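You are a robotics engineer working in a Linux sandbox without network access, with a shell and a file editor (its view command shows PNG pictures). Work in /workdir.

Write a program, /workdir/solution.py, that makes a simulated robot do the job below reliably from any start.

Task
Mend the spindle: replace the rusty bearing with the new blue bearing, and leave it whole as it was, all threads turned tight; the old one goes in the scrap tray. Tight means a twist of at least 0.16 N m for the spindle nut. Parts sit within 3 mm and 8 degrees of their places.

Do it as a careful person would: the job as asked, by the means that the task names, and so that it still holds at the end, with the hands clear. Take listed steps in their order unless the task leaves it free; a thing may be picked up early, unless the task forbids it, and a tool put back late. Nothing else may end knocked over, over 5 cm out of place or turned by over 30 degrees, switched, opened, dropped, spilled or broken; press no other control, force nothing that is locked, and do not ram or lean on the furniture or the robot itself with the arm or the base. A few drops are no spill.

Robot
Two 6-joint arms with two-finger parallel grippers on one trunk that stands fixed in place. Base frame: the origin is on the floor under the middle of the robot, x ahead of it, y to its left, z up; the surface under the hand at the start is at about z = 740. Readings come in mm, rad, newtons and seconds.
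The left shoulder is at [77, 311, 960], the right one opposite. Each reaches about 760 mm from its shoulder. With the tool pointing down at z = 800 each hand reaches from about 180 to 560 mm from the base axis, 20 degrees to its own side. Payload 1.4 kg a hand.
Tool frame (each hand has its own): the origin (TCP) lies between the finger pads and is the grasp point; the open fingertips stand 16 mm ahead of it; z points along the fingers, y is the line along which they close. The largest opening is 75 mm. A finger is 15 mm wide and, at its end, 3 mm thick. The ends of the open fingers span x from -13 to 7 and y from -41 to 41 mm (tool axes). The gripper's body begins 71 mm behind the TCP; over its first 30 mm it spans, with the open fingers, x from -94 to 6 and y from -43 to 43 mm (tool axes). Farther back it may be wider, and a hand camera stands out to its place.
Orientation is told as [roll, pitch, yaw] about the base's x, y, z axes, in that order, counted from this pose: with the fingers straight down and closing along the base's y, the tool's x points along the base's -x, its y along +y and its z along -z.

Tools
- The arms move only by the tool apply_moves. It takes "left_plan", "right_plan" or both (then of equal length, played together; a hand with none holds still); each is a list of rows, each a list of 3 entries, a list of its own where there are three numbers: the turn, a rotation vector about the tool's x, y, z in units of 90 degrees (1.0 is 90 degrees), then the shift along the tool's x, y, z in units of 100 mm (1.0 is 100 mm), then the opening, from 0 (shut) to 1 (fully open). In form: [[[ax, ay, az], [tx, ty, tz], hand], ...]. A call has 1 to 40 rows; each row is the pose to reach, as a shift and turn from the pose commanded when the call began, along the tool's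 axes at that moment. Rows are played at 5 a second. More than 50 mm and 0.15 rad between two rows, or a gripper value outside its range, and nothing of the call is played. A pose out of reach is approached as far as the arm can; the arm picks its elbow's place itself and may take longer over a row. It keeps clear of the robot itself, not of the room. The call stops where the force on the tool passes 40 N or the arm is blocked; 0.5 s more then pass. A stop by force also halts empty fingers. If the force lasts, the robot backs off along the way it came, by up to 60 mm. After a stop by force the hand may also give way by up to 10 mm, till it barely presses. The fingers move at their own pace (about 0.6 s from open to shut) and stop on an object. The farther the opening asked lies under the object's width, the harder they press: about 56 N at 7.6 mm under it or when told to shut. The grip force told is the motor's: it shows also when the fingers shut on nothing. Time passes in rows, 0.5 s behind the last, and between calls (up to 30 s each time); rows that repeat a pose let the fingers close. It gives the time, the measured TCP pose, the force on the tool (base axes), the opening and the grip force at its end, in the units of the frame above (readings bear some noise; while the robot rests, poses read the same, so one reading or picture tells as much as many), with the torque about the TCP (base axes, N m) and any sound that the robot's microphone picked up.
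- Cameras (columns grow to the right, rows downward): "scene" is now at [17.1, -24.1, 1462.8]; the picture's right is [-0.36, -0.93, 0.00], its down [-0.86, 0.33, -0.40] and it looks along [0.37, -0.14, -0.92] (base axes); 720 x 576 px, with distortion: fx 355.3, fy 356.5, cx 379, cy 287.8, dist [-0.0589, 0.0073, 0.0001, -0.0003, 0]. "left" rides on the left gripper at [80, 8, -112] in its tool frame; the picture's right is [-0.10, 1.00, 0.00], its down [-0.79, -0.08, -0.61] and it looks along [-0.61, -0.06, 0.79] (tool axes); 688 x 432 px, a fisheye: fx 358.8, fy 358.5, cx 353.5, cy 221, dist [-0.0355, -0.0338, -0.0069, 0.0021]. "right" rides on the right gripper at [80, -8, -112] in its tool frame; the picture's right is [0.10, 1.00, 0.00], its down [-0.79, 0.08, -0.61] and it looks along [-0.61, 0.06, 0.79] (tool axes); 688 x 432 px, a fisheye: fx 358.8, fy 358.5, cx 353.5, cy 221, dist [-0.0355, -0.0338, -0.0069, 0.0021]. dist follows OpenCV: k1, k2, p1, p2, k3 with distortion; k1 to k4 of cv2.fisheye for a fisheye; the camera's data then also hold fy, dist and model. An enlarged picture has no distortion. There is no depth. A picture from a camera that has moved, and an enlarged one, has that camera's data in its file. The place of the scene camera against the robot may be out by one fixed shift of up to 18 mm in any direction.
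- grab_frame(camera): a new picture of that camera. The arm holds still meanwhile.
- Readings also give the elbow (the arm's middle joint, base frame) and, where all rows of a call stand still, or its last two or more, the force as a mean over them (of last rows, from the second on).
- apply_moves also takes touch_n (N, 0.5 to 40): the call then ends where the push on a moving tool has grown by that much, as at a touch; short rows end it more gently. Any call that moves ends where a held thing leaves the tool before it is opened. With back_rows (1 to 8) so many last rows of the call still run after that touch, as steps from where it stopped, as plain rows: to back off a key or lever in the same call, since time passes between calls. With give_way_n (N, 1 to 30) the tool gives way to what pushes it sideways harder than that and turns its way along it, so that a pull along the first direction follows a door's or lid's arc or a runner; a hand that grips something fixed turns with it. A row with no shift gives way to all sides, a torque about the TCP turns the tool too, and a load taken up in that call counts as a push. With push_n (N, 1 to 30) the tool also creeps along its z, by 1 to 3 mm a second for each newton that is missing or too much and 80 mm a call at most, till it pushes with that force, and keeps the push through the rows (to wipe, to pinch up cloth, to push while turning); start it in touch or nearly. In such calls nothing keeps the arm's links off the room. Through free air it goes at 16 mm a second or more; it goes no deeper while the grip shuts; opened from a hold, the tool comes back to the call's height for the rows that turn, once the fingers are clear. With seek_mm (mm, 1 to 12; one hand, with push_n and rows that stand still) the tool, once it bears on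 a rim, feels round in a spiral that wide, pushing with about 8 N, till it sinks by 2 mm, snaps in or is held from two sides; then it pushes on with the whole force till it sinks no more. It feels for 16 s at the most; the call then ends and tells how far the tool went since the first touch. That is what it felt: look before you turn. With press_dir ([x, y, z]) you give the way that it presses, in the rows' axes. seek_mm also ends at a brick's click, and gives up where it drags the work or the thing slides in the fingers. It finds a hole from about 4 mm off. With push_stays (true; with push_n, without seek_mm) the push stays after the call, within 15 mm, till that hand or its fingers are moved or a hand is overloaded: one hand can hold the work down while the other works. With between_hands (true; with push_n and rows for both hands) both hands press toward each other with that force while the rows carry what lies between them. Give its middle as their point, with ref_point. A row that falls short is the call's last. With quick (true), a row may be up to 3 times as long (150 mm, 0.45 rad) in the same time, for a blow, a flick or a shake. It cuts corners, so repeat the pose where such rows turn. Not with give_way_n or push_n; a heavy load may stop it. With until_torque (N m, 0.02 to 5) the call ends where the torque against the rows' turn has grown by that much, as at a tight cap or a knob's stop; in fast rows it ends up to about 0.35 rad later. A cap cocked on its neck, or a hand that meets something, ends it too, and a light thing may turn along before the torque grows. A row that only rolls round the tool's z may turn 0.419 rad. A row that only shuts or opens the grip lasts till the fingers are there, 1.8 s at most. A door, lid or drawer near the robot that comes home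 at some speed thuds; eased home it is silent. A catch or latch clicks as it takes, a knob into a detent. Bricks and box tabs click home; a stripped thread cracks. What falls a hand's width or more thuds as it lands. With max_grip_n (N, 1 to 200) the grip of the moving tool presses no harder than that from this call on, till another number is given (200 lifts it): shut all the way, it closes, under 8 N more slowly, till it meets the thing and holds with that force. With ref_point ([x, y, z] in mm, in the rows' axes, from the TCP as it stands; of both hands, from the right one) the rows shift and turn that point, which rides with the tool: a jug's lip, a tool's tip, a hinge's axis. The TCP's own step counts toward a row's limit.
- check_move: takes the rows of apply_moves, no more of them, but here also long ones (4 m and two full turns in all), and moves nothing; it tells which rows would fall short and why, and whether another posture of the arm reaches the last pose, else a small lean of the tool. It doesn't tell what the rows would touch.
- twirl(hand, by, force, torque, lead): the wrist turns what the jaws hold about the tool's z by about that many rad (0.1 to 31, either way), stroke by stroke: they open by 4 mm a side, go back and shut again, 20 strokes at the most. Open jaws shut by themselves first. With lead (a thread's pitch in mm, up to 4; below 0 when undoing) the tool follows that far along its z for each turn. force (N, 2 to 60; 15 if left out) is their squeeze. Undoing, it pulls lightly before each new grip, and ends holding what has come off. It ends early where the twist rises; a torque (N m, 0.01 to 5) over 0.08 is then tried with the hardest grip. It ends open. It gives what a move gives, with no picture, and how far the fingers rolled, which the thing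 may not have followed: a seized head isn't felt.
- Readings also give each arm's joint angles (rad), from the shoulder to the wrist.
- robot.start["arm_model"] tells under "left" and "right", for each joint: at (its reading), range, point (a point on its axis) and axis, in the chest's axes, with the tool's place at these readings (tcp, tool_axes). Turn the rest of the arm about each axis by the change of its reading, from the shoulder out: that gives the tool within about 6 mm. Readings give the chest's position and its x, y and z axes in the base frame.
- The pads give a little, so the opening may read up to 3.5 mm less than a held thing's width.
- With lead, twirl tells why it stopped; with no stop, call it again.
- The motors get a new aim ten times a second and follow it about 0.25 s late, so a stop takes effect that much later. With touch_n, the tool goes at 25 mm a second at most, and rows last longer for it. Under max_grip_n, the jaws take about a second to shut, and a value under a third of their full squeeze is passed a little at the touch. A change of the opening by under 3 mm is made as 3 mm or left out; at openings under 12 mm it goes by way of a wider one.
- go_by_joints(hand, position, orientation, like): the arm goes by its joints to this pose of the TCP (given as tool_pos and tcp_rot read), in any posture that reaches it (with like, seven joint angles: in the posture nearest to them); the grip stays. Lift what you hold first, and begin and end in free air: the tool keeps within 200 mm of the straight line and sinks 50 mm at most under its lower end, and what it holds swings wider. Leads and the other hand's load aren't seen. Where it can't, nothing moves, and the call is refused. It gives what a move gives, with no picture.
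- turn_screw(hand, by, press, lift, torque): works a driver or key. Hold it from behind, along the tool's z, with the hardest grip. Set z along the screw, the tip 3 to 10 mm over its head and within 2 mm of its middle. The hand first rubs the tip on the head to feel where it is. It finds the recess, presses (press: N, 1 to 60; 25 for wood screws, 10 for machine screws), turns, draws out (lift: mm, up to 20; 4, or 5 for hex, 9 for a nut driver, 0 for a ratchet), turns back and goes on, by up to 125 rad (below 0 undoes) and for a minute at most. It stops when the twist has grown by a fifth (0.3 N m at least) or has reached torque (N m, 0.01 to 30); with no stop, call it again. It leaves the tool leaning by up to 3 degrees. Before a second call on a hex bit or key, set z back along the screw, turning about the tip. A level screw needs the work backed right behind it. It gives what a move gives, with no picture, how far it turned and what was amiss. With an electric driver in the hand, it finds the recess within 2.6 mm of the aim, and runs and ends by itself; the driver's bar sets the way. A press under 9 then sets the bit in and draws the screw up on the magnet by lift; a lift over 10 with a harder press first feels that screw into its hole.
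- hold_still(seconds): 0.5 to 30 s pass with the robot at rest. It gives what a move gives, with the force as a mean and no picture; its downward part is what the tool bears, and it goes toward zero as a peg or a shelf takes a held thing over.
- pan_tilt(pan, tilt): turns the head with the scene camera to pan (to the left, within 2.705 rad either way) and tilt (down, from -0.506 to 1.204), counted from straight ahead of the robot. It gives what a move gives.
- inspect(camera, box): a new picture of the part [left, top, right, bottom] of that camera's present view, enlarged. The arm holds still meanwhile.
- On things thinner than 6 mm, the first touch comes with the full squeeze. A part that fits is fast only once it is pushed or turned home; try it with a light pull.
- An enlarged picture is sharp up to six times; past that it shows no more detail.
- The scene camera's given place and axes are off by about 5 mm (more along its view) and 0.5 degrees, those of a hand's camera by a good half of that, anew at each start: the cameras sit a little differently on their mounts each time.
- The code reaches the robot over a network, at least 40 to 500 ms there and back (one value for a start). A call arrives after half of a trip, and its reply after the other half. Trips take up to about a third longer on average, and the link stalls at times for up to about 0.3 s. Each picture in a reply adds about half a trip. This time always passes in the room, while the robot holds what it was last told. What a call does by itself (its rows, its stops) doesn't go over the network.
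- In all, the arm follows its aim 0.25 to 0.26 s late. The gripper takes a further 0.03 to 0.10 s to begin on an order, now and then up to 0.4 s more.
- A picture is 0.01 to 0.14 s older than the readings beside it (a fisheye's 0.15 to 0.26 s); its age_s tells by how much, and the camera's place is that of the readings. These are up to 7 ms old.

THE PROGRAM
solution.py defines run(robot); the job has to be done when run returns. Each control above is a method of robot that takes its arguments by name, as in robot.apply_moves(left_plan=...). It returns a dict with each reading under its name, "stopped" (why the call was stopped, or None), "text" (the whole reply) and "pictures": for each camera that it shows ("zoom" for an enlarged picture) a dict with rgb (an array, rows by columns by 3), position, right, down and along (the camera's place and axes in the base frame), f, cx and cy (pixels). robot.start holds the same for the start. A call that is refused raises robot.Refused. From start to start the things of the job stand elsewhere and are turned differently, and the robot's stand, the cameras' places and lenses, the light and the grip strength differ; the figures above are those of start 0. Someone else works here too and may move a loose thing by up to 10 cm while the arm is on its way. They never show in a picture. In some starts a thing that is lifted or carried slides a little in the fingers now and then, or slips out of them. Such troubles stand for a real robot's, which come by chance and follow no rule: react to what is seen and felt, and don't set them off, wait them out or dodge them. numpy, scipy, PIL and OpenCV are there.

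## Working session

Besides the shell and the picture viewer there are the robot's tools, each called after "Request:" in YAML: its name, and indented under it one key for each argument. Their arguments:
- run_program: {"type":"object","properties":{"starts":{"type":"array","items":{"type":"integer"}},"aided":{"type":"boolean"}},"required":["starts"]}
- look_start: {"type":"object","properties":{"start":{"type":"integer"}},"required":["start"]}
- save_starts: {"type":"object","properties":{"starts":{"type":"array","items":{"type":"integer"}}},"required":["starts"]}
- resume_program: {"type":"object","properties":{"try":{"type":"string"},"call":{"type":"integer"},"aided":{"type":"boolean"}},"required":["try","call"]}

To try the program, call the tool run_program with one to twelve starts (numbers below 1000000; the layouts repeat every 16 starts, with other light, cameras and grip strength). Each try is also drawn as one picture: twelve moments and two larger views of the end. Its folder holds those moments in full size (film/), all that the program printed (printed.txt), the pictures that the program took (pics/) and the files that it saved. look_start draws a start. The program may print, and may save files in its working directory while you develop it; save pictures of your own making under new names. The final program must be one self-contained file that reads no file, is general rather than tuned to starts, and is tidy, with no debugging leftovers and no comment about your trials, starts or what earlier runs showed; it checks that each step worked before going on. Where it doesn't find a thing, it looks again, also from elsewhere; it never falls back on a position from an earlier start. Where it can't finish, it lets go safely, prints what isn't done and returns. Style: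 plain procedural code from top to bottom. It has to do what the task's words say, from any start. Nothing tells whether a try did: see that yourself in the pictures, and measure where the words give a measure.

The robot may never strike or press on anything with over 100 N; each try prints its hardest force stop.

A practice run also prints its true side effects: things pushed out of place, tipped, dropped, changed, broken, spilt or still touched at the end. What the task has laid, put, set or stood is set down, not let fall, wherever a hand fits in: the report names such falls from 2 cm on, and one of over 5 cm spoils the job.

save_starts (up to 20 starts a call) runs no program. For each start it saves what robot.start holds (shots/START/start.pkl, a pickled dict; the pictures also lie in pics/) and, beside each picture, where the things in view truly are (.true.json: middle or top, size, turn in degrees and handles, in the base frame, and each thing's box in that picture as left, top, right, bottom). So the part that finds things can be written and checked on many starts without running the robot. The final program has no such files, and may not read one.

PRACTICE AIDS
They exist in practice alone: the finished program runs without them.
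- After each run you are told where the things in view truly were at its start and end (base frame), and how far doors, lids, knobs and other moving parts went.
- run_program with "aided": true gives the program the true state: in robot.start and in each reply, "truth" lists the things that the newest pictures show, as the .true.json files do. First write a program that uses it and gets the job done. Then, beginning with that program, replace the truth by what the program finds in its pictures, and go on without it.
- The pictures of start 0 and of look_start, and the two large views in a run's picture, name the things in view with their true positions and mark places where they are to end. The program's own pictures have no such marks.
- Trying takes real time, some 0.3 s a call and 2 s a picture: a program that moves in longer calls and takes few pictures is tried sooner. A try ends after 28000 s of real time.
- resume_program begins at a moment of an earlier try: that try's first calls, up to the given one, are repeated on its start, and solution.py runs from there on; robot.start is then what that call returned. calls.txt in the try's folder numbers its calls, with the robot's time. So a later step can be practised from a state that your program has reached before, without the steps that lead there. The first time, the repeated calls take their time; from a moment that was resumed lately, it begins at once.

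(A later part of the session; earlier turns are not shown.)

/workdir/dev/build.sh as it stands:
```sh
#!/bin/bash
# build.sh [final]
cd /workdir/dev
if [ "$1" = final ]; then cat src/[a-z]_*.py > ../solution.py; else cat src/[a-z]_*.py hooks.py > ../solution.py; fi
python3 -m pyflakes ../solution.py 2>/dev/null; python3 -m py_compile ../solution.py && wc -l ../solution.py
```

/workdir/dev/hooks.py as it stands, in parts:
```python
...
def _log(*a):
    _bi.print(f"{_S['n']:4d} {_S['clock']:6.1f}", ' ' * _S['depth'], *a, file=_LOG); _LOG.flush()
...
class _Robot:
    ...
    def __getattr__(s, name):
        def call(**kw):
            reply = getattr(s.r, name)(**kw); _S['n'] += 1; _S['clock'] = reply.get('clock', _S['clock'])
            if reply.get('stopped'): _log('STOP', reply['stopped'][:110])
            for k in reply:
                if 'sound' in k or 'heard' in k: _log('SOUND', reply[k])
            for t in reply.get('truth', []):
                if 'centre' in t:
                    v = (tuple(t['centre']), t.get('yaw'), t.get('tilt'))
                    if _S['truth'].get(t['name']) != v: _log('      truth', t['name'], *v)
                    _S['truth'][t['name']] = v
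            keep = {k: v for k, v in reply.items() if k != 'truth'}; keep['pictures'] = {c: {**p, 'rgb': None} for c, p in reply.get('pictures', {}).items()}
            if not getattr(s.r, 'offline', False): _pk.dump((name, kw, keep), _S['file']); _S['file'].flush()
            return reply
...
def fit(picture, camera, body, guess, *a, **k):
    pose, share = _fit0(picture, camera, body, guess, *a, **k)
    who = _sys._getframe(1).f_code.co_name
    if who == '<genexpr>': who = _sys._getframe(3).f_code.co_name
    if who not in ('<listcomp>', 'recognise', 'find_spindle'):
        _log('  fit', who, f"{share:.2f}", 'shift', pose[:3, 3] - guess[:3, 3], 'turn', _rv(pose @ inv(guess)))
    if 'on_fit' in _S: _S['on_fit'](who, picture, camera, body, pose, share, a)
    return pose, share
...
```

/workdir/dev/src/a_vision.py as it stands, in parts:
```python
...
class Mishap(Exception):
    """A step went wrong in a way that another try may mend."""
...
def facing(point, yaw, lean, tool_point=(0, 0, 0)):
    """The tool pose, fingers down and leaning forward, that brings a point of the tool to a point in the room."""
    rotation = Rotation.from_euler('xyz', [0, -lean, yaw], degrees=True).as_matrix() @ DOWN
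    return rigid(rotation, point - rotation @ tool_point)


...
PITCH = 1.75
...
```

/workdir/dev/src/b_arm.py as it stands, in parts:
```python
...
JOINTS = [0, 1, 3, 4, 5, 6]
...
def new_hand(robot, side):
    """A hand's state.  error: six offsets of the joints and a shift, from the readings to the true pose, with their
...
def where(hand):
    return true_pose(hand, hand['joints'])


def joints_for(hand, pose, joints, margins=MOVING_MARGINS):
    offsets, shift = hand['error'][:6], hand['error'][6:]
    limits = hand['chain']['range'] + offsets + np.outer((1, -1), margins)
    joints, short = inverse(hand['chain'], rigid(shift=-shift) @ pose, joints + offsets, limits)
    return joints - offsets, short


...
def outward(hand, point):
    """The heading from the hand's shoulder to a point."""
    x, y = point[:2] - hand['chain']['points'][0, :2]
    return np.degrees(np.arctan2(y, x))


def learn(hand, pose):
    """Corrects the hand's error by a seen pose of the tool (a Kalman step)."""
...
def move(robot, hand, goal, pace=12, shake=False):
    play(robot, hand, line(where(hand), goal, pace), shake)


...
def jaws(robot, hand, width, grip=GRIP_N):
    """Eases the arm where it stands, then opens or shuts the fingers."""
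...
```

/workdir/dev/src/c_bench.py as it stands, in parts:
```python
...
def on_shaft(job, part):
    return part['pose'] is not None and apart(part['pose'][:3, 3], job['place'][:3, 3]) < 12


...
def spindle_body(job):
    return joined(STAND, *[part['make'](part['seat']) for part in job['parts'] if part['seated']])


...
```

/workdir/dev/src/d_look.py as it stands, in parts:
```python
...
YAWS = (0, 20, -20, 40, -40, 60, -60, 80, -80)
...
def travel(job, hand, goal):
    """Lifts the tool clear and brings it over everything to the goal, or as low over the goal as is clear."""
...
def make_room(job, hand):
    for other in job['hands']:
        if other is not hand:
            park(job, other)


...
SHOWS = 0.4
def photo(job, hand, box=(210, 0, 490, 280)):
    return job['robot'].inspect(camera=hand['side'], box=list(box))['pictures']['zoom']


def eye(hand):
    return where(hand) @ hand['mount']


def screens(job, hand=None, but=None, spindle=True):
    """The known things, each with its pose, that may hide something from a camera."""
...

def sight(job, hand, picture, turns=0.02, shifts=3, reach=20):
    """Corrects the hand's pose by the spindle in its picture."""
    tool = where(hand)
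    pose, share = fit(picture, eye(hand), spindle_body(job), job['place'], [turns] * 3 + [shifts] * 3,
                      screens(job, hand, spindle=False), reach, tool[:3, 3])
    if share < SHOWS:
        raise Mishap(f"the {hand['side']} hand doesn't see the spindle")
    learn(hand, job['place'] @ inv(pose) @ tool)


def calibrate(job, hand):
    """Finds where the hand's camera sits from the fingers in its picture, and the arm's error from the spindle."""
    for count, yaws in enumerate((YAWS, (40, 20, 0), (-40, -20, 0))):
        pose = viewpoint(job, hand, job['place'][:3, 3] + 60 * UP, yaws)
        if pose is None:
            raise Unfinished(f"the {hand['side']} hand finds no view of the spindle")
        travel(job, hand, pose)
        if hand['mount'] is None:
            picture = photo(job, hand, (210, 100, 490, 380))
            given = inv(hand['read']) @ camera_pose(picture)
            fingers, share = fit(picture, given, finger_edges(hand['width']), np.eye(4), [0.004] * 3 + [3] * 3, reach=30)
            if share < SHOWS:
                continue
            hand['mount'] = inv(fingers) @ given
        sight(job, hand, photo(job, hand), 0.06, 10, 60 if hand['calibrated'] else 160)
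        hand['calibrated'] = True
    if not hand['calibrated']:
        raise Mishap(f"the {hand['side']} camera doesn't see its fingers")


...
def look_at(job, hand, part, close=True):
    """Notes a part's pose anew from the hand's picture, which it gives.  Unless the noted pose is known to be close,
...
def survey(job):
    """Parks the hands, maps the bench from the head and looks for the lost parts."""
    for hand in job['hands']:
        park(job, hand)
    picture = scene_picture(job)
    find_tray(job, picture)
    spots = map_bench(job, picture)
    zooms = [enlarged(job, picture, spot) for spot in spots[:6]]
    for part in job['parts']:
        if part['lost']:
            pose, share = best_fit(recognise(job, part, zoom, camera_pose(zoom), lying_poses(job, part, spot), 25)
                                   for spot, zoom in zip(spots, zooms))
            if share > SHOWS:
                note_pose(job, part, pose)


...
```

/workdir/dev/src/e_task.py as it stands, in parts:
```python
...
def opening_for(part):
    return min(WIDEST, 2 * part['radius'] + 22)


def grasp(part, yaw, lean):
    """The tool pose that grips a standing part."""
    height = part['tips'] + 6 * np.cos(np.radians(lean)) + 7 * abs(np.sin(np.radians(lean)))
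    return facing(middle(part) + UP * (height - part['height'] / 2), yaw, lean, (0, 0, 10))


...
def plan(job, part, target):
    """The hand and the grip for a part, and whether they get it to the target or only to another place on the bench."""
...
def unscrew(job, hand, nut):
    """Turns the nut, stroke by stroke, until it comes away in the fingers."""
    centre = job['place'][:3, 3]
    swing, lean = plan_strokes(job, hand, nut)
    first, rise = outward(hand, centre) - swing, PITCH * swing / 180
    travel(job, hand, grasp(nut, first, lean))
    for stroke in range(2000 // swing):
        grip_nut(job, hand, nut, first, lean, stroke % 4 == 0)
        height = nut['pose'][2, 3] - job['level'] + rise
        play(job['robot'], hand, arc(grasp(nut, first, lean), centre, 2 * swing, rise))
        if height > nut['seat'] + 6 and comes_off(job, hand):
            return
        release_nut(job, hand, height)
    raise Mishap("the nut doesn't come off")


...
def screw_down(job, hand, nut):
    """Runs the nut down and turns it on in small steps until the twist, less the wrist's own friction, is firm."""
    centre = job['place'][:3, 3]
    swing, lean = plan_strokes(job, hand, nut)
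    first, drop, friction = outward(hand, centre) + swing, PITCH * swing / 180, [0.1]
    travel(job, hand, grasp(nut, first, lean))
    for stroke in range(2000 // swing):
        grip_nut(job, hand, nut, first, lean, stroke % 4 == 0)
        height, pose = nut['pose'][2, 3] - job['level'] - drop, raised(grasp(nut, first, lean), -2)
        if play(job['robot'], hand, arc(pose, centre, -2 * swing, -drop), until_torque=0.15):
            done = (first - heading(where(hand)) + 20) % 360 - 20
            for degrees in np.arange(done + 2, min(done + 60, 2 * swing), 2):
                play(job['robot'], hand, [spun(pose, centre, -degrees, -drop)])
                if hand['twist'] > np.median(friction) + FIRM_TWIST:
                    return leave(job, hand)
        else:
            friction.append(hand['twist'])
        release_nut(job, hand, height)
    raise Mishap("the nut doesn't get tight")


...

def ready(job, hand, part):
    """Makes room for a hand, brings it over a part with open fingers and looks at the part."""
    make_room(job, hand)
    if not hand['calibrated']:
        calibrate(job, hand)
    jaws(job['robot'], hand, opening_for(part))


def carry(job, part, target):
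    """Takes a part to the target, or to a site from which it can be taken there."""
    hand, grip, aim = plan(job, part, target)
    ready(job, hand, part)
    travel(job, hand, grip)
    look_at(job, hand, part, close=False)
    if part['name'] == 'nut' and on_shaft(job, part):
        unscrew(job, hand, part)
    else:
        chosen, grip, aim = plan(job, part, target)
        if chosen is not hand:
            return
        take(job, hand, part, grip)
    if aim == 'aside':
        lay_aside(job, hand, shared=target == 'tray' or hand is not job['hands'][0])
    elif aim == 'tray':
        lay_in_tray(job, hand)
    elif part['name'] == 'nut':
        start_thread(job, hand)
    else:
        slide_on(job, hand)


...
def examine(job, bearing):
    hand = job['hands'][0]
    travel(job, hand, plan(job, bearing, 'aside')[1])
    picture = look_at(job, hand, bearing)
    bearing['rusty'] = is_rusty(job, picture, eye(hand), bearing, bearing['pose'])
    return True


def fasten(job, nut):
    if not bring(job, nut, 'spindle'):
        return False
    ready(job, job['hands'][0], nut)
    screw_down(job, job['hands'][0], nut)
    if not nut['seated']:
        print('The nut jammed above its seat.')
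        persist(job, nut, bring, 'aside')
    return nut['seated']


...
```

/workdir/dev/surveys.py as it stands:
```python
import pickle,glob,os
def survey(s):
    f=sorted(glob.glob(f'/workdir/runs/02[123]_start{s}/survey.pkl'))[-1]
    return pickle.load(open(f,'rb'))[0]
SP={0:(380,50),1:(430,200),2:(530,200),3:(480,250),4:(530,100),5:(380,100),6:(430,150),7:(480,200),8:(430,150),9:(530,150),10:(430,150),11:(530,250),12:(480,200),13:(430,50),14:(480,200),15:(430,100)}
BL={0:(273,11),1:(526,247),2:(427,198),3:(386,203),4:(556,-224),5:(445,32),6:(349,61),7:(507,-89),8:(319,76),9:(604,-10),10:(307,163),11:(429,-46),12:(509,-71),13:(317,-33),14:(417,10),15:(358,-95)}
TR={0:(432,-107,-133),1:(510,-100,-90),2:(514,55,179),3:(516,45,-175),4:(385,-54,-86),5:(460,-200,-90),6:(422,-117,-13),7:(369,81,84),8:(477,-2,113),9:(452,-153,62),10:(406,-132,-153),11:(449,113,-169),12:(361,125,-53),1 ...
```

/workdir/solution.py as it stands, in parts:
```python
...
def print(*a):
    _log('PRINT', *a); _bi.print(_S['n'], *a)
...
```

```bash
cd /workdir/dev; python3 - <<'EOF'
p='src/d_look.py'; s=open(p).read()
a=s.index("def sight("); b=s.index("def calibrate")
s=s[:a]+'''def sight(job, hand, picture, turns=0.02, shifts=3, reaches=(20,)):
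    """Corrects the hand's pose by the spindle in its picture."""
    tool, pose = where(hand), job['place']
    for reach in reaches:
        pose, share = fit(picture, eye(hand), spindle_body(job), pose, [turns] * 3 + [shifts] * 3,
                          screens(job, hand, spindle=False), reach, tool[:3, 3])
    if share < SHOWS:
        raise Mishap(f"the {hand['side']} hand doesn't see the spindle")
    learn(hand, job['place'] @ inv(pose) @ tool)


'''+s[b:]
s=s.replace("for count, yaws in enumerate((YAWS, (40, 20, 0), (-40, -20, 0))):","for yaws in (YAWS, (40, 20, 0), (-40, -20, 0)):")
s=s.replace("sight(job, hand, photo(job, hand), 0.06, 10, 60 if hand['calibrated'] else 160)","sight(job, hand, photo(job, hand), 0.06, 10, (60, 40) if hand['calibrated'] else (160, 100, 60, 40))")
open(p,'w').write(s)

p='src/e_task.py'; s=open(p).read()
s=s.replace('''    first, rise = outward(hand, centre) - swing, PITCH * swing / 180
    travel(job, hand, grasp(nut, first, lean))
''','''    first, rise = outward(hand, centre) - swing, PITCH * swing / 180
''')
s=s.replace('''    first, drop, friction = outward(hand, centre) + swing, PITCH * swing / 180, [0.1]
    travel(job, hand, grasp(nut, first, lean))
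''','''    first, drop, friction = outward(hand, centre) + swing, PITCH * swing / 180, [0.1]
''')
a=s.index("def ready("); b=s.index("    if part['name'] == 'nut' and on_shaft(job, part):\n        unscrew")
s=s[:a]+'''def approach(job, hand, part, grip):
    """Makes room for a hand, brings it over a part with open fingers and looks at the part.  Gives the picture."""
    make_room(job, hand)
    if not hand['calibrated']:
        calibrate(job, hand)
    travel(job, hand, grip)
    jaws(job['robot'], hand, opening_for(part))
    return look_at(job, hand, part, close=False)


def carry(job, part, target):
    """Takes a part to the target, or to a site from which it can be taken there."""
    hand, grip, aim = plan(job, part, target)
    approach(job, hand, part, grip)
'''+s[b:]
s=s.replace('''    hand = job['hands'][0]
    travel(job, hand, plan(job, bearing, 'aside')[1])
    picture = look_at(job, hand, bearing)
''','''    hand, grip, _ = plan(job, bearing, 'aside')
    picture = approach(job, hand, bearing, grip)
''')
s=s.replace('''    ready(job, job['hands'][0], nut)
    screw_down(job, job['hands'][0], nut)
''','''    hand, grip, _ = plan(job, nut, 'aside')
    approach(job, hand, nut, grip)
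    screw_down(job, hand, nut)
''')
s=s.replace('''            for hand in job['hands']:
                if not hand['part'] and hand['opening'] == 0:
''','''            for hand in job['hands']:
                hand['sag'] = np.zeros(6)
                if not hand['part'] and hand['opening'] == 0:
''')
open(p,'w').write(s)
p='hooks.py'; s=open(p).read()
s=s.replace("""                    if _S['truth'].get(t['name']) != v: _log('      truth', t['name'], *v)
                    _S['truth'][t['name']] = v""","""                    key = (t['name'], v)
                    if key not in _S['truth']: _log('      truth', t['name'], *v)
                    _S['truth'][key] = 1""")
open(p,'w').write(s)
EOF
bash build.sh; (python3 t_plan.py 0 1 2 3 4 5 6 7 > /tmp/p1.txt 2>&1 &  python3 t_plan.py 8 9 10 11 12 13 14 15 > /tmp/p2.txt 2>&1; wait); cat /tmp/p1.txt /tmp/p2.txt | cut -c1-330
```

```text
1592 ../solution.py
== 0 new [-5. -0.] strokes (90, 11) views [True, True]
   nut:l0/15>[360. 170.] pul:l0/15>[434. 168.] hou:l0/15>[484. 100.] upp:l0/15>[376. 242.] spa:l0/15>[288. 150.] low:l0/20>t new:l-20/15>s spa:l-20/15>s upp:l0/15>s hou:l0/15>s pul:l0/15>s nut:l0/15>s 7
== 1 new [2. 3.] strokes (90, 11) views [True, True]
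   nut:l0/15>[394. 322.] pul:l0/15>[334. 276.] hou:l0/15>[468. 322.] upp:l0/15>[338. 372.] spa:l0/15>[334. 132.] low:l0/30>t new:l0/15>s spa:l0/15>s upp:l0/15>s hou:l0/15>s pul:l0/15>s nut:l0/15>s 4
== 2 new [  8. -11.] strokes (90, 11) views [True, True]
   nut:l0/15>[438. 276.] pul:l0/15>[508. 306.] hou:l0/15>[438. 352.] upp:l0/15>[590. 304.] spa:l0/15>[518. 388.] low:l0/15>t new:l0/15>s spa:l0/15>s upp:l0/15>s hou:l0/15>s pul:l0/15>s nut:l0/15>s 5
== 3 new [17.  1.] strokes (90, 11) views [True, True]
   nut:l0/15>[400. 324.] pul:l0/15>[460. 370.] hou:l0/15>[542. 370.] upp:l0/15>[382. 398.] spa:l0/15>[406. 124.] low:l0/20>t new:l0/20>s spa:l0/15>s upp:l0/15>s hou:l0/15>s pul:l0/15>s nut:l0/20>s 4
== 4 new [-2.  4.] strokes (60, 20) views [True, True]
   nut:l0/15>[492. 220.] pul:l0/15>[430. 174.] hou:l0/20>[566. 220.] upp:l0/15>[430. 264.] spa:l0/15>[508. 292.] low:l0/15>t new:r0/15>[496. -16.] new:l0/20>s spa:l0/15>s upp:l0/15>s hou:l0/20>s pul:l0/15>s nut:l0/15>s 5
== 5 new [-7. -4.] strokes (90, 11) views [True, True]
   nut:l0/15>[368. 216.] pul:l0/15>[442. 210.] hou:l0/15>[310. 264.] upp:l0/15>[394. 286.] spa:l0/15>[280. 184.] low:l0/15>[310. -18.] low:r0/15>t new:l20/15>s spa:l-20/10>s upp:l0/15>s hou:l0/10>s pul:l0/15>s nut:l0/15>s 7
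== 6 new [ 2. -3.] strokes (90, 11) views [True, True]
   nut:l0/15>[408. 264.] pul:l0/15>[336. 218.] hou:l0/15>[482. 264.] upp:l0/15>[342. 300.] spa:l0/15>[414. 338.] low:l0/20>t new:l0/15>s spa:l0/15>s upp:l0/15>s hou:l0/15>s pul:l0/15>s nut:l0/15>s 5
== 7 new [-5.  3.] strokes (90, 11) views [True, True]
   nut:l0/15>[378. 286.] pul:l0/15>[444. 322.] hou:l0/15>[378. 374.] upp:l0/15>[526. 334.] spa:l0/15>[484.  84.] low:l0/15>t new:l0/30>s spa:l0/15>s upp:l0/20>s hou:l0/15>s pul:l0/15>s nut:l0/20>s 5
== 8 new [11.  2.] strokes (90, 11) views [True, True]
   nut:l0/15>[414. 270.] pul:l0/15>[344. 224.] hou:l0/15>[488. 270.] upp:l0/15>[348. 306.] spa:l0/15>[548. 208.] low:l0/15>t new:l0/15>s spa:l0/15>s upp:l0/15>s hou:l0/15>s pul:l0/15>s nut:l0/15>s 8
== 9 new [-4. -2.] strokes (75, 11) views [True, True]
   nut:l0/15>[428. 228.] pul:l0/15>[494. 264.] hou:l0/15>[576. 266.] upp:l0/15>[426. 312.] spa:l0/15>[428.  74.] low:l0/30>t new:l0/35>s spa:l0/15>s upp:l0/15>s hou:l0/15>s pul:l0/15>s nut:l0/15>s 5
== 10 new [ 3. 12.] strokes (90, 11) views [True, True]
   nut:l0/15>[406. 280.] pul:l0/15>[336. 252.] hou:l0/15>[480. 280.] upp:l0/15>[354. 334.] spa:l0/15>[540. 218.] low:l0/20>t new:l0/15>s spa:l0/15>s upp:l0/15>s hou:l0/15>s pul:l0/15>s nut:l0/15>s 6
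== 11 new [  5. -10.] strokes (90, 11) views [True, True]
   nut:l0/15>[438. 312.] pul:l0/15>[498. 358.] hou:l0/15>[416. 240.] upp:l0/15>[580. 358.] spa:l0/15>[418. 384.] low:l0/15>t new:l0/15>s spa:l0/15>s upp:l0/15>s hou:l0/15>s pul:l0/15>s nut:l0/20>s 4
== 12 new [10.  9.] strokes (90, 11) views [True, True]
   nut:l0/15>[388. 282.] pul:l0/15>[450. 326.] hou:l0/15>[532. 328.] upp:l0/15>[384. 378.] spa:l0/15>[592. 266.] low:l0/15>t new:l0/30>s spa:l0/15>s upp:l0/15>s hou:l0/15>s pul:l0/15>s nut:l0/15>s 4
== 13 new [ 4. -3.] strokes (90, 11) views [True, True]
   nut:l0/15>[416. 166.] pul:l0/15>[344. 142.] hou:l0/15>[490. 164.] upp:l0/15>[366. 222.] spa:l0/15>[544.  94.] low:l0/30>t new:l0/15>s spa:l0/15>s upp:l0/15>s hou:l0/15>s pul:l0/15>s nut:l0/15>s 5
== 14 new [-6. -5.] strokes (90, 11) views [True, True]
   nut:l0/15>[380. 278.] pul:l0/15>[446. 314.] hou:l0/15>[528. 312.] upp:l0/15>[380. 366.] spa:l0/15>[376. 124.] low:l0/15>[456.  76.] low:r0/20>t new:l0/15>s spa:l0/15>s upp:l0/15>s hou:l0/15>s pul:l0/15>s nut:l0/20>s 9
== 15 new [5. 3.] strokes (90, 11) views [True, True]
   nut:l0/15>[406. 220.] pul:l0/15>[336. 174.] hou:l0/15>[480. 222.] upp:l0/15>[340. 256.] spa:l0/15>[412. 294.] low:l0/15>[334.  36.] low:r0/15>t new:l0/15>s spa:l0/15>s upp:l0/15>s hou:l0/15>s pul:l0/15>s nut:l0/15>s 9
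```

Request:
run_program:
  starts: [2,3,4,6,7,9,10,11,12,13,14,15]
  aided: true

```text
start 2: the program ran to its end; ended at 1501 s after 482 calls; force stops 0; side effects: none; picture: runs/026_start2/film.png
truly, at the start (base frame, mm): blue bearing middle [427.0, 198.0, 746.0], turned 139.0 degrees; spindle housing middle [530.0, 200.0, 807.0], turned -90.0 degrees; belt pulley middle [530.0, 200.0, 841.0], turned -90.0 degrees; spindle nut middle [530.0, 200.0, 861.0], turned -90.0 degrees; scrap tray top [514.0, 55.0, 744.0], turned 179.0 degrees; scrap tray middle [514.0, 55.0, 753.0], turned 179.0 degrees
truly, at the end (base frame, mm): blue bearing middle [530.0, 200.0, 788.0], turned 141.0 degrees; spindle housing middle [531.0, 200.0, 807.0], turned -92.0 degrees; belt pulley middle [530.0, 200.0, 841.0], turned -91.0 degrees; spindle nut middle [530.0, 200.0, 861.0], turned 22.0 degrees; rusty bearing middle [517.0, 53.0, 750.0], turned -107.0 degrees; scrap tray top [514.0, 55.0, 744.0], turned 179.0 degrees
349 Trying again: the pulley isn't where it was
482 The spindle is mended.
calls 482 clock 1500.9 real 1376 cpu 72

start 3: the program ran to its end; ended at 1480 s after 456 calls; force stops 0; side effects: none; picture: runs/026_start3/film.png
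truly, at the start (base frame, mm): blue bearing middle [386.0, 203.0, 746.0], turned 63.0 degrees; spindle housing middle [480.0, 250.0, 807.0], turned -90.0 degrees; belt pulley middle [480.0, 250.0, 841.0], turned -90.0 degrees; spindle nut middle [480.0, 250.0, 861.0], turned -90.0 degrees; scrap tray top [516.0, 45.0, 744.0], turned -175.0 degrees; scrap tray middle [516.0, 45.0, 753.0], turned -175.0 degrees
truly, at the end (base frame, mm): spindle housing middle [481.0, 250.0, 807.0], turned -89.0 degrees; belt pulley middle [480.0, 250.0, 841.0], turned -90.0 degrees; spindle nut middle [480.0, 250.0, 861.0], turned 34.0 degrees; rusty bearing middle [520.0, 43.0, 750.0], turned -112.0 degrees; scrap tray top [516.0, 45.0, 744.0], turned -175.0 degrees
214 Trying again: the new bearing isn't where it was
456 The spindle is mended.
calls 456 clock 1480.2 real 1317 cpu 64

start 4: the program ran to its end; ended at 891 s after 270 calls; force stops 4, the hardest at 52 N; side effects: none; picture: runs/026_start4/film.png
truly, at the start (base frame, mm): blue bearing middle [556.0, -224.0, 746.0], turned 163.0 degrees; spindle housing middle [530.0, 100.0, 807.0], turned -90.0 degrees; belt pulley middle [530.0, 100.0, 841.0], turned -90.0 degrees; spindle nut middle [530.0, 100.0, 861.0], turned -90.0 degrees; scrap tray top [385.0, -54.0, 744.0], turned -86.0 degrees; scrap tray middle [385.0, -54.0, 753.0], turned -86.0 degrees
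truly, at the end (base frame, mm): blue bearing middle [556.0, -224.0, 746.0], turned 163.0 degrees; spindle housing middle [530.0, 100.0, 807.0], turned -90.0 degrees; belt pulley middle [530.0, 100.0, 841.0], turned -90.0 degrees; spindle nut middle [491.0, 105.0, 759.0], turned -79.0 degrees; scrap tray top [385.0, -54.0, 744.0], turned -86.0 degrees
95 Trying again: the left hand met something
96 Trying again: the left hand met something
97 Trying again: the left hand met something
98 Trying again: the nut slipped out of the fingers
206 Trying again: the fingers missed the nut
209 Trying again: the nut isn't where it was
229 Trying again: the nut is nowhere to be seen
249 Trying again: the nut is nowhere to be seen
269 Trying again: the nut is nowhere to be seen
269 Giving up: the nut gave trouble again and again
270 Not done: the rusty bearing is not in the tray; the spindle is not built up; the nut is not tight
calls 270 clock 890.6 real 629 cpu 41

start 6: the program ran to its end; ended at 1459 s after 460 calls; force stops 0; side effects: none; picture: runs/026_start6/film.png
truly, at the start (base frame, mm): blue bearing middle [349.0, 61.0, 746.0], turned 143.0 degrees; spindle housing middle [430.0, 150.0, 807.0], turned -90.0 degrees; belt pulley middle [430.0, 150.0, 841.0], turned -90.0 degrees; spindle nut middle [430.0, 150.0, 861.0], turned -90.0 degrees; scrap tray top [422.0, -117.0, 744.0], turned -13.0 degrees; scrap tray middle [422.0, -117.0, 753.0], turned -13.0 degrees
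truly, at the end (base frame, mm): spindle housing middle [431.0, 150.0, 807.0], turned -91.0 degrees; belt pulley middle [430.0, 150.0, 841.0], turned -90.0 degrees; spindle nut middle [430.0, 150.0, 861.0], turned -16.0 degrees; rusty bearing middle [427.0, -123.0, 750.0], turned -117.0 degrees; scrap tray top [422.0, -117.0, 744.0], turned -13.0 degrees
246 Trying again: the spacer isn't where it was
460 The spindle is mended.
calls 460 clock 1458.8 real 1309 cpu 63

start 7: the program ran to its end; ended at 1488 s after 473 calls; force stops 0; side effects: none; picture: runs/026_start7/film.png
truly, at the start (base frame, mm): blue bearing middle [507.0, -89.0, 746.0], turned -24.0 degrees; spindle housing middle [480.0, 200.0, 807.0], turned -90.0 degrees; belt pulley middle [480.0, 200.0, 841.0], turned -90.0 degrees; spindle nut middle [480.0, 200.0, 861.0], turned -90.0 degrees; scrap tray top [369.0, 81.0, 744.0], turned 84.0 degrees; scrap tray middle [369.0, 81.0, 753.0], turned 84.0 degrees
truly, at the end (base frame, mm): blue bearing middle [480.0, 200.0, 788.0], turned 2.0 degrees; bearing spacer middle [480.0, 200.0, 806.0], turned -90.0 degrees; blue bearing middle [480.0, 200.0, 824.0], turned -74.0 degrees; spindle housing middle [480.0, 199.0, 807.0], turned -91.0 degrees; belt pulley middle [480.0, 200.0, 841.0], turned -90.0 degrees; spindle nut middle [480.0, 200.0, 861.0], turned 11.0 degrees; rusty bearing middle [370.0, 82.0, 750.0], turned -113.0 degrees; scrap tray top [369.0, 81.0, 744.0], turned 84.0 degrees
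278 Trying again: the upper bearing slipped out of the fingers
473 The spindle is mended.
calls 473 clock 1488.3 real 1294 cpu 63

start 9: the program ran to its end; ended at 830 s after 289 calls; force stops 0; side effects: none; picture: runs/026_start9/film.png
truly, at the start (base frame, mm): blue bearing middle [604.0, -10.0, 746.0], turned 144.0 degrees; spindle housing middle [530.0, 150.0, 807.0], turned -90.0 degrees; belt pulley middle [530.0, 150.0, 841.0], turned -90.0 degrees; spindle nut middle [530.0, 150.0, 861.0], turned -90.0 degrees; scrap tray top [452.0, -153.0, 744.0], turned 62.0 degrees; scrap tray middle [452.0, -153.0, 753.0], turned 62.0 degrees
truly, at the end (base frame, mm): blue bearing middle [483.0, 11.0, 746.0], turned 153.0 degrees; bearing spacer middle [411.0, 161.0, 752.0], turned -95.0 degrees; blue bearing middle [434.0, 78.0, 746.0], turned -104.0 degrees; spindle housing middle [430.0, 303.0, 767.0], turned -71.0 degrees; belt pulley middle [517.0, 321.0, 751.0], turned -82.0 degrees; spindle nut middle [435.0, 233.0, 747.0], turned -147.0 degrees; rusty bearing middle [455.0, -155.0, 750.0], turned -122.0 degrees; scrap tray top [452.0, -153.0, 744.0], turned 62.0 degrees
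287 Giving up: no hand gets at the new bearing
289 Not done: the spindle is not built up; the nut is not tight
calls 289 clock 830.0 real 710 cpu 36

start 10: the program ran to its end; ended at 1495 s after 453 calls; force stops 0; side effects: none; picture: runs/026_start10/film.png
truly, at the start (base frame, mm): blue bearing middle [307.0, 163.0, 746.0], turned 75.0 degrees; spindle housing middle [430.0, 150.0, 807.0], turned -90.0 degrees; belt pulley middle [430.0, 150.0, 841.0], turned -90.0 degrees; spindle nut middle [430.0, 150.0, 861.0], turned -90.0 degrees; scrap tray top [406.0, -132.0, 744.0], turned -153.0 degrees; scrap tray middle [406.0, -132.0, 753.0], turned -153.0 degrees
truly, at the end (base frame, mm): spindle housing middle [431.0, 150.0, 807.0], turned -90.0 degrees; belt pulley middle [430.0, 150.0, 841.0], turned -90.0 degrees; spindle nut middle [430.0, 150.0, 861.0], turned -14.0 degrees; rusty bearing middle [411.0, -138.0, 750.0], turned -120.0 degrees; scrap tray top [406.0, -132.0, 744.0], turned -153.0 degrees
453 The spindle is mended.
calls 453 clock 1494.7 real 1369 cpu 61

start 11: the program ran to its end; ended at 1561 s after 472 calls; force stops 0; side effects: none; picture: runs/026_start11/film.png
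truly, at the start (base frame, mm): blue bearing middle [429.0, -46.0, 746.0], turned 80.0 degrees; spindle housing middle [530.0, 250.0, 807.0], turned -90.0 degrees; belt pulley middle [530.0, 250.0, 841.0], turned -90.0 degrees; spindle nut middle [530.0, 250.0, 861.0], turned -90.0 degrees; scrap tray top [449.0, 113.0, 744.0], turned -169.0 degrees; scrap tray middle [449.0, 113.0, 753.0], turned -169.0 degrees
truly, at the end (base frame, mm): blue bearing middle [530.0, 250.0, 788.0], turned 116.0 degrees; blue bearing middle [530.0, 250.0, 824.0], turned -91.0 degrees; spindle housing middle [531.0, 250.0, 807.0], turned -90.0 degrees; belt pulley middle [530.0, 250.0, 841.0], turned -89.0 degrees; spindle nut middle [530.0, 250.0, 861.0], turned -168.0 degrees; rusty bearing middle [449.0, 110.0, 750.0], turned -109.0 degrees; scrap tray top [449.0, 113.0, 744.0], turned -169.0 degrees
472 The spindle is mended.
calls 472 clock 1561.0 real 1293 cpu 61

start 12: the program ran to its end; ended at 1595 s after 478 calls; force stops 0; side effects: none; picture: runs/026_start12/film.png
truly, at the start (base frame, mm): blue bearing middle [509.0, -71.0, 746.0], turned -77.0 degrees; spindle housing middle [480.0, 200.0, 807.0], turned -90.0 degrees; belt pulley middle [480.0, 200.0, 841.0], turned -90.0 degrees; spindle nut middle [480.0, 200.0, 861.0], turned -90.0 degrees; scrap tray top [361.0, 125.0, 744.0], turned -53.0 degrees
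truly, at the end (base frame, mm): bearing spacer middle [480.0, 200.0, 806.0], turned -88.0 degrees; blue bearing middle [480.0, 200.0, 824.0], turned -96.0 degrees; spindle housing middle [481.0, 200.0, 807.0], turned -97.0 degrees; belt pulley middle [480.0, 200.0, 841.0], turned -91.0 degrees; spindle nut middle [480.0, 200.0, 861.0], turned 16.0 degrees; rusty bearing middle [360.0, 126.0, 750.0], turned -108.0 degrees; scrap tray top [361.0, 125.0, 744.0], turned -53.0 degrees; scrap tray middle [361.0, 125.0, 753.0], turned -53.0 degrees
478 The spindle is mended.
calls 478 clock 1595.2 real 1488 cpu 65

start 13: the program ran to its end; ended at 1412 s after 462 calls; force stops 0; side effects: none; picture: runs/026_start13/film.png
truly, at the start (base frame, mm): blue bearing middle [317.0, -33.0, 746.0], turned 10.0 degrees; spindle housing middle [430.0, 50.0, 807.0], turned -90.0 degrees; belt pulley middle [430.0, 50.0, 841.0], turned -90.0 degrees; spindle nut middle [430.0, 50.0, 861.0], turned -90.0 degrees; scrap tray top [494.0, -81.0, 744.0], turned -13.0 degrees; scrap tray middle [494.0, -81.0, 753.0], turned -13.0 degrees
truly, at the end (base frame, mm): blue bearing middle [430.0, 50.0, 788.0], turned 28.0 degrees; spindle housing middle [430.0, 50.0, 807.0], turned -90.0 degrees; belt pulley middle [430.0, 50.0, 841.0], turned -90.0 degrees; spindle nut middle [430.0, 50.0, 861.0], turned 4.0 degrees; rusty bearing middle [498.0, -81.0, 750.0], turned -95.0 degrees; scrap tray top [494.0, -81.0, 744.0], turned -13.0 degrees
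249 Trying again: the spacer slipped out of the fingers
462 The spindle is mended.
calls 462 clock 1411.7 real 1236 cpu 61

start 14: the program ran to its end; ended at 1583 s after 483 calls; force stops 0; side effects: none; picture: runs/026_start14/film.png
truly, at the start (base frame, mm): blue bearing middle [417.0, 10.0, 746.0], turned 9.0 degrees; spindle housing middle [480.0, 200.0, 807.0], turned -90.0 degrees; belt pulley middle [480.0, 200.0, 841.0], turned -90.0 degrees; spindle nut middle [480.0, 200.0, 861.0], turned -90.0 degrees; scrap tray top [560.0, -100.0, 744.0], turned -90.0 degrees; scrap tray middle [560.0, -100.0, 753.0], turned -90.0 degrees
truly, at the end (base frame, mm): blue bearing middle [480.0, 200.0, 788.0], turned 33.0 degrees; spindle housing middle [480.0, 199.0, 807.0], turned -89.0 degrees; belt pulley middle [480.0, 200.0, 841.0], turned -90.0 degrees; spindle nut middle [480.0, 200.0, 861.0], turned 17.0 degrees; rusty bearing middle [567.0, -101.0, 750.0], turned -133.0 degrees; scrap tray top [560.0, -100.0, 744.0], turned -90.0 degrees
256 Trying again: the new bearing slipped out of the fingers
483 The spindle is mended.
calls 483 clock 1582.7 real 1415 cpu 78

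start 15: the program ran to its end; ended at 1674 s after 485 calls; force stops 0; side effects: none; picture: runs/026_start15/film.png
truly, at the start (base frame, mm): blue bearing middle [358.0, -95.0, 746.0], turned -135.0 degrees; spindle housing middle [430.0, 100.0, 807.0], turned -90.0 degrees; belt pulley middle [430.0, 100.0, 841.0], turned -90.0 degrees; spindle nut middle [430.0, 100.0, 861.0], turned -90.0 degrees; scrap tray top [510.0, -200.0, 744.0], turned -90.0 degrees; scrap tray middle [510.0, -200.0, 753.0], turned -90.0 degrees
truly, at the end (base frame, mm): blue bearing middle [430.0, 100.0, 788.0], turned -109.0 degrees; spindle housing middle [431.0, 100.0, 807.0], turned -91.0 degrees; belt pulley middle [430.0, 100.0, 841.0], turned -90.0 degrees; spindle nut middle [430.0, 100.0, 861.0], turned -22.0 degrees; rusty bearing middle [511.0, -202.0, 750.0], turned -144.0 degrees; scrap tray top [510.0, -200.0, 744.0], turned -90.0 degrees
267 Trying again: the spacer isn't where it was
485 The spindle is mended.
calls 485 clock 1674.0 real 1483 cpu 77
```

```bash
cd /workdir/runs; ls 026_start4; grep -v "fit \|truth" 026_start4/log.txt | awk '$1>=80 && $1<=115' | cut -c1-200; grep truth 026_start4/log.txt | awk '$1>=90' | cut -c1-120 | head -20
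```

```text
calls.txt
film
film.png
log.txt
pics
printed.txt
solution.py
  85  279.9    settle n7 miss [-0.1  0.7 -1.2] l [  0.3   1.2 138.8] [  0.2 -11.1 -97.7] w53.7 tw0.02
  86  282.1    jaws l [  0.8   0.8 137.6] [  0.3 -11.1 -97.7] w30.6 tw0.01
  87  288.0    play False l [  1.1  -1.4 138.2] [  0.  -11.6  52. ] w30.6 tw-0.08 foot [  2.   -0.3 118. ] tilt 0.5 yaw 150.1
  88  289.6    jaws l [  0.7  -1.9 138.1] [  0.1 -11.5  51.9] w53.7 tw0.01
  90  298.8    settle n1 miss [ 0.  -0.7 -0.3] l [  0.2   2.6 142.7] [ -0.2 -10.8 -97.9] w53.7 tw-0.04
  91  298.8    note_pose nut [  0.3  -0.2 119.3] tilt 0.1 yaw 0.4 seated False
  92  302.9    settle n1 miss [ 0.8 -0.7 -0.1] l [ -0.6   2.6 138.4] [ -0.2 -10.9 -97.8] w53.7 tw0.03
  93  304.9    jaws l [  0.1   2.2 139.6] [  0.  -10.9 -97.8] w30.6 tw-0.01
  94  310.6    play False l [ -0.1  -2.4 140.6] [ -0.1 -11.3  51.7] w30.6 tw-0.13 foot [  1.5  -0.4 121.5] tilt 0.4 yaw 149.9
  95  312.3    STOP stopped in row 5 (left hand): the force on the tool passed its limit at 40 N (the readings are from after the 
  95  312.3  PRINT Trying again: the left hand met something
  95  312.3  lay_aside left
  96  313.9   STOP stopped in row 4 (left hand): the force on the tool passed its limit at 46 N (the readings are from after the 
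  96  313.9  PRINT Trying again: the left hand met something
  96  313.9  lay_aside left
  97  315.3   STOP stopped in row 3 (left hand): the force on the tool passed its limit at 52 N (the readings are from after the 
  97  315.3  PRINT Trying again: the left hand met something
  97  315.3  lay_aside left
  98  316.8   STOP stopped in row 4 (left hand): the force on the tool passed its limit at 40 N (the readings are from after the 
  98  316.8  PRINT Trying again: the nut slipped out of the fingers
  99  318.7  jaws l [ 15.4   2.4 141.1] [ -0.3 -14.3  35.8] w54.1 tw0.01
  99  318.7  seek nut
  99  318.7   survey 
 100  326.4    travel l [-283.1  363.9  274.8] [-0.1  1.8 19.7] w54.1 tw-0.03
 102  334.1   travel l [-75.8  24.2 212.7] [ -1.3 -13.4 -22.5] w54.1 tw0.02
 103  334.1   recognise nut 0.84 [  0.    0.2 120.6] tilt 0
 103  334.1   note_pose nut [  0.    0.2 120.6] tilt 0.2 yaw 0.4 seated False
 103  334.1  carry nut aside
 103  334.1   plan left [ -2.4   1.2 139.9] [  0.  -15.  -22.9] aside
 104  339.7   travel l [-10.9  -4.1 166.9] [ -1.3 -13.9 -22.6] w54.1 tw-0.03
 105  341.2   jaws l [-18.2  -5.9 167.5] [ -2.3 -12.6 -22.2] w54.1 tw-0.02
 106  341.2   note_pose nut [  0.2  -0.  120.3] tilt 0.2 yaw 0.4 seated False
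 106  341.2   unscrew left nut
 106  341.2    plan_strokes (75, 17)
 115  373.3    settle n8 miss [2.7 0.7 0.5] l [ -2.1   2.1 143.2] [ -0.8 -17.2 -97.7] w54.1 tw-0.04
  94  310.6          truth spindle nut (530.0, 100.0, 867.0) 180.0 0
  95  312.3          truth spindle nut (530.0, 100.0, 867.0) 175.0 0
  96  313.9         truth spindle nut (530.0, 100.0, 867.0) 173.0 0
  97  315.3         truth spindle nut (530.0, 100.0, 867.0) 166.0 0
  98  316.8         truth spindle nut (530.0, 100.0, 867.0) 127.0 0
  99  318.7        truth spindle nut (530.0, 100.0, 867.0) 128.0 0
 107  346.3          truth spindle nut (530.0, 100.0, 867.0) 125.0 0
 124  402.0          truth spindle nut (530.0, 100.0, 868.0) -85.0 0
 137  444.8          truth spindle nut (530.0, 100.0, 868.0) -84.0 0
 138  450.5          truth spindle nut (530.0, 100.0, 868.0) 67.0 0
 152  499.3          truth spindle nut (530.0, 100.0, 869.0) -144.0 0
 153  503.0          truth spindle nut (530.0, 100.0, 869.0) -143.0 0
 160  528.3          truth spindle nut (530.0, 100.0, 870.0) 7.0 0
 177  581.7          truth spindle nut (530.0, 100.0, 870.0) 6.0 0
 178  587.5          truth spindle nut (530.0, 100.0, 871.0) 157.0 0
 192  636.4          truth spindle nut (530.0, 101.0, 871.0) -53.0 1
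 193  640.1          truth spindle nut (522.0, 101.0, 875.0) -53.0 2
 194  641.7          truth spindle nut (491.0, 105.0, 759.0) -79.0 0
```

```bash
cd /workdir/runs; grep -v "fit " 026_start9/log.txt | awk '$1>=255' | cut -c1-180
```

```text
 255  726.4            truth rusty bearing (455.0, -155.0, 750.0) -122.0 0
 255  726.4      jaws l [ -79.1 -304.4   27.5] [  0.3 -36.  -50. ] w64.0 tw0.0
 257  729.9      note_pose lower bearing [ -74.2 -308.5    8.5] tilt 0.5 yaw -31.3 seated False
 257  729.9  carry new bearing spindle
 257  729.9   plan right [  70.4 -162.1   19. ] [  0. -35.  28.] aside
 259  741.1   travel l [-274.2  322.9  272.1] [ 0.3 -0.5 19.7] w64.0 tw0.0
 259  741.1   calibrate right
 260  749.4    travel r [-82. -78. 152.] [  0.  -34.7  43.9] w75.0 tw0.0
 263  755.0    travel r [ -50.1 -100.8  155.1] [ -0.  -34.9  63.8] w75.0 tw0.0
 265  760.3    travel r [-103.7  -46.4  153.1] [ -0.1 -34.7  24. ] w75.0 tw0.0
 267  766.5   travel r [  68.5 -161.8   77.8] [  0.  -34.7  27.9] w75.0 tw-0.01
 268  767.9   jaws r [  68.9 -162.1   79.2] [  0.1 -34.5  27.9] w64.0 tw-0.03
 269  767.9   is_rusty False
 269  767.9   recognise new bearing 0.81 [  76.2 -160.7   -0.4] tilt 0
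 269  767.9   note_pose new bearing [  76.2 -160.7   -0.4] tilt 0.2 yaw 0.1 seated False
 269  767.9   plan right [  71.2 -163.4   18.7] [ -0.  -35.   27.9] aside
 269  767.9   take right new bearing
 270  773.8    travel r [  68.5 -163.    78. ] [ -0.1 -34.5  28. ] w64.0 tw0.07
 271  778.0    settle n1 miss [-0.3  0.3 -1.8] r [  71.5 -163.7   28.6] [ -0.  -34.9  27.8] w64.0 tw0.01
 272  778.0    note_pose new bearing [  76.5 -159.8   -0.9] tilt 0.3 yaw 0.1 seated False
 275  787.7    settle n3 miss [-0.9 -0.3 -0. ] r [  72.4 -162.2   18.2] [ -0.  -35.2  27.9] w64.0 tw0.03
 276  789.7          truth blue bearing (605.0, -11.0, 746.0) 144.0 0
 276  789.7    jaws r [  71.4 -162.7   16.1] [  0.1 -35.2  27.9] w40.8 tw0.01
 276  789.7   lay_aside right
 277  794.6          truth blue bearing (600.0, -12.0, 803.0) 145.0 2
 277  794.6    travel r [  66.9 -164.9   73.2] [  0.1 -33.6  28.2] w40.8 tw0.03 foot [  70.7 -162.9   53.9] tilt 1.9 yaw 0.4
 279  800.3          truth blue bearing (475.0, 6.0, 803.0) 153.0 1
 279  800.3    travel r [ -57.6 -146.    72.7] [ -0.3 -34.5  36.5] w40.8 tw0.02 foot [ -52.3 -142.3   55.5] tilt 1.6 yaw 8.0
 280  800.3    looks_bare True
 280  800.3    set_down right
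 281  804.6           truth blue bearing (477.0, 7.0, 756.0) 153.0 1
 282  807.6           truth blue bearing (478.0, 9.0, 757.0) 153.0 1
 282  807.6     settle n2 miss [1.6 0.3 3.3] r [ -54.  -143.2   25.7] [ -0.2 -35.8  36.6] w40.8 tw0.01 foot [ -48.5 -139.2    8.7] tilt 0.4 yaw 8.1
 283  811.2           truth blue bearing (481.0, 10.0, 746.0) 153.0 1
 284  814.4           truth blue bearing (483.0, 12.0, 746.0) 153.0 1
 284  814.4     touch_down n2 r [ -48.8 -140.6   14.2] [ -0.3 -37.2  36.3] w40.8 tw0.0 foot [ -42.9 -136.4   -2.7] tilt 1.1 yaw 7.8
 284  814.4     leave right
 285  815.8            truth blue bearing (483.0, 11.0, 746.0) 153.0 0
 285  815.8      jaws r [ -48.  -140.9   14.4] [ -0.3 -37.2  36.2] w63.8 tw-0.02
 287  819.2      note_pose new bearing [ -43.2 -136.7   -2.8] tilt 0.2 yaw 7.9 seated False
 287  819.2  carry new bearing spindle
 287  819.2  PRINT Giving up: no hand gets at the new bearing
 289  830.0  travel r [-275.  -617.1  271.4] [ -0.1  -0.2 -20. ] w63.8 tw-0.03
 289  830.0  PRINT Not done: the spindle is not built up; the nut is not tight
```

```bash
cd /workdir/runs; cat 026_start4/printed.txt | tail -3; sed -n '90,100p' 026_start4/calls.txt | cut -c1-260; grep -v "fit " 026_start4/log.txt | awk '$1>=176 && $1<=215' | cut -c1-200; grep "settle" 026_start4/log.txt | awk '{print $4}' | tr '\n' ' '
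```

```text
269 Giving up: the nut gave trouble again and again
270 Not done: the rusty bearing is not in the tray; the spindle is not built up; the nut is not tight
calls 270 clock 890.6 real 629 cpu 41
90 298.8 s apply_moves
91 299.1 s inspect
92 302.9 s apply_moves
93 304.9 s apply_moves
94 310.6 s apply_moves
95 312.3 s apply_moves
96 313.9 s apply_moves
97 315.3 s apply_moves
98 316.8 s apply_moves
99 318.7 s apply_moves
100 326.4 s apply_moves
 176  579.4    settle n9 miss [ 3.9 -0.1  1.6] l [ -3.5   3.  140.5] [ -0.8 -17.1 -97.9] w54.4 tw0.01
 177  581.7          truth spindle nut (530.0, 100.0, 870.0) 6.0 0
 177  581.7    jaws l [ -0.9   2.6 140.3] [ -0.2 -17.  -98. ] w30.6 tw0.01
 178  587.5          truth spindle nut (530.0, 100.0, 871.0) 157.0 0
 178  587.5    play False l [ -2.4  -4.9 141.5] [  0.1 -16.3  52.1] w30.6 tw-0.1 foot [ -1.1  -3.1 123.7] tilt 1.2 yaw 150.6
 179  591.1    comes_off False l [ -2.2  -4.9 142.1] [  1.  -15.9  52.4] w30.6 tw0.04 foot [ -1.2  -2.9 124.3] tilt 2.0 yaw 151.1
 180  593.1    jaws l [ -4.   -5.3 145.3] [  1.2 -15.8  52.3] w53.4 tw-0.05
 190  628.5    settle n9 miss [ 1.8 -0.8  1.3] l [ -1.4   3.7 141.5] [ -0.6 -17.1 -97.7] w53.4 tw0.01
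 191  630.8    jaws l [ -1.4   2.1 143. ] [ -0.2 -17.  -98.2] w30.6 tw-0.03
 192  636.4          truth spindle nut (530.0, 101.0, 871.0) -53.0 1
 192  636.4    play False l [ -4.4  -5.1 143.8] [  0.  -16.2  51.7] w30.6 tw-0.07 foot [ -2.5  -2.5 125.7] tilt 1.1 yaw 150.0
 193  640.1          truth spindle nut (522.0, 101.0, 875.0) -53.0 2
 193  640.1    comes_off False l [ -9.8  -3.7 148.6] [  1.4 -15.5  51.3] w30.6 tw0.02 foot [ -8.4  -1.1 130.5] tilt 2.5 yaw 150.0
 194  641.7          truth spindle nut (491.0, 105.0, 759.0) -79.0 0
 194  641.7    jaws l [-14.3  -1.5 144.5] [  2.8 -15.2  51. ] w54.4 tw0.02
 204  677.2    settle n9 miss [ 0.8  0.4 -5.5] l [ -0.4   2.5 149. ] [  0.2 -17.1 -97.7] w54.4 tw0.0
 205  680.0    jaws l [ -1.2   2.8 148.3] [ -0.3 -17.  -97.6] w0.0 tw0.02
 206  682.2    jaws l [ -3.3   3.7 147.2] [ -1.  -16.9 -97.5] w54.1 tw0.03
 206  682.2  PRINT Trying again: the fingers missed the nut
 206  682.2  carry nut aside
 206  682.2   plan left [ -2.4   1.  143.4] [ -0.  -15.  -22.9] aside
 207  688.2   travel l [-11.7  -3.7 167.4] [ -1.2 -13.6 -22.6] w54.1 tw0.03
 208  689.7   jaws l [-19.4  -5.2 168.5] [ -2.1 -12.2 -22.4] w54.1 tw-0.01
 209  689.7  PRINT Trying again: the nut isn't where it was
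 209  689.7  seek nut
 209  689.7   survey 
 210  698.3    travel l [-282.3  364.3  273.6] [-0.3  1.7 19.5] w54.1 tw-0.02
 212  706.0   travel l [-76.2  24.3 211.3] [ -1.3 -13.5 -22.6] w54.1 tw0.01
 213  706.0   recognise nut 0.13 [  0.1   0.1 122.6] tilt 0
 214  712.2   travel l [ 42.   86.1 109.5] [ -2.4 -25.2 -79.5] w54.1 tw0.02
 215  712.2   recognise nut 0.31 [26.8 -2.7 16.3] tilt 90
n1 n1 n6 n2 n4 n3 n4 n2 n7 n7 n1 n1 n8 n6 n9 n9 n3 n3 n9 n9 n9 
```

```bash
cd /workdir/runs; for s in 2 3 6 7 9 10 11 12 13 14 15; do echo -n "$s: "; grep -h plan_strokes 026_start$s/log.txt | awk '{printf "%s%s ",$4,$5}'; grep -h " settle " 026_start$s/log.txt | awk '{n=substr($4,2); c[n]++} END{for(k=1;k<=9;k++) printf "%d ",c[k]; print ""}'; done; grep -h "  fit " 026_start*/log.txt | awk '{k=$4; v=$5+0; n[k]++; if(!(k in m)||v<m[k]) m[k]=v; if(v<0.55) l[k]++} END{for(k in n) print k,n[k],m[k],l[k]}'
```

```text
2: (90,11) (90,11) 39 25 8 3 0 0 0 0 0 
3: (90,11) (90,11) 41 20 8 1 0 0 0 0 0 
6: (90,11) (90,11) 36 23 9 1 0 0 0 0 0 
7: (90,11) (90,11) 38 18 10 5 0 0 0 0 0 
9: (60,17) 22 14 4 1 1 0 0 0 0 
10: (90,11) (90,11) 35 26 6 2 0 0 0 0 0 
11: (90,11) (90,11) 38 27 5 3 0 0 0 0 0 
12: (90,11) (90,11) 50 23 7 0 1 0 0 0 0 
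13: (90,11) (90,11) 39 26 5 0 0 1 0 0 0 
14: (90,11) (90,11) 46 21 6 1 2 0 0 0 0 
15: (90,11) (90,11) 41 22 7 2 0 0 0 0 0 
calibrate 15 0.85 
lay_in_tray 11 0.75 
look_at 422 0.03 2
sight 482 0.48 1
check_hold 199 0.54 1
```

```bash
cd /workdir/dev; cat > /tmp/exp.py <<'EOF'

def run(robot):
    np.set_printoptions(precision=3, suppress=True, linewidth=200)
    h = new_hand(robot, 'left')
    print(h['chain']['points'], h['chain']['at'])
    last = {}
    class R:
        def apply_moves(s, **k):
            last['r'] = robot.apply_moves(**k); return last['r']
    for x, y, z, lean, sw in [(480, 120, 960, 15, 0), (520, 105, 940, 15, 0), (530, 100, 935, 15, 0), (530, 100, 935, 20, 0), (530, 100, 935, 25, 0), (530, 100, 935, 25, 60), (530, 100, 935, 25, 75), (530, 100, 935, 30, 0), (560, 90, 935, 30, 0), (590, 80, 935, 30, 0), (560, 90, 935, 30, 0)]:
        p = np.array([x, y, z], float); g = facing(p, outward(h, p) + sw, lean, (0, 0, 10))
        want = joints_for(h, g, h['joints'])[0]
        move(R(), h, g, 12, True)
        r = last['r']
        print((x, y, z, lean, sw), 'want', want, '\n   mine', h['joints'], 'read', np.array(r['left_joint angles'])[JOINTS], 'off', (h['read'] - h['aim'])[:3, 3], 'F', r['left_force'], '\n   ', r['text'].split('clock')[0][:400], [k for k in r if k not in robot.start])
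EOF
cat src/a_vision.py src/b_arm.py /tmp/exp.py > ../solution.py
```

```text
(no output)
```

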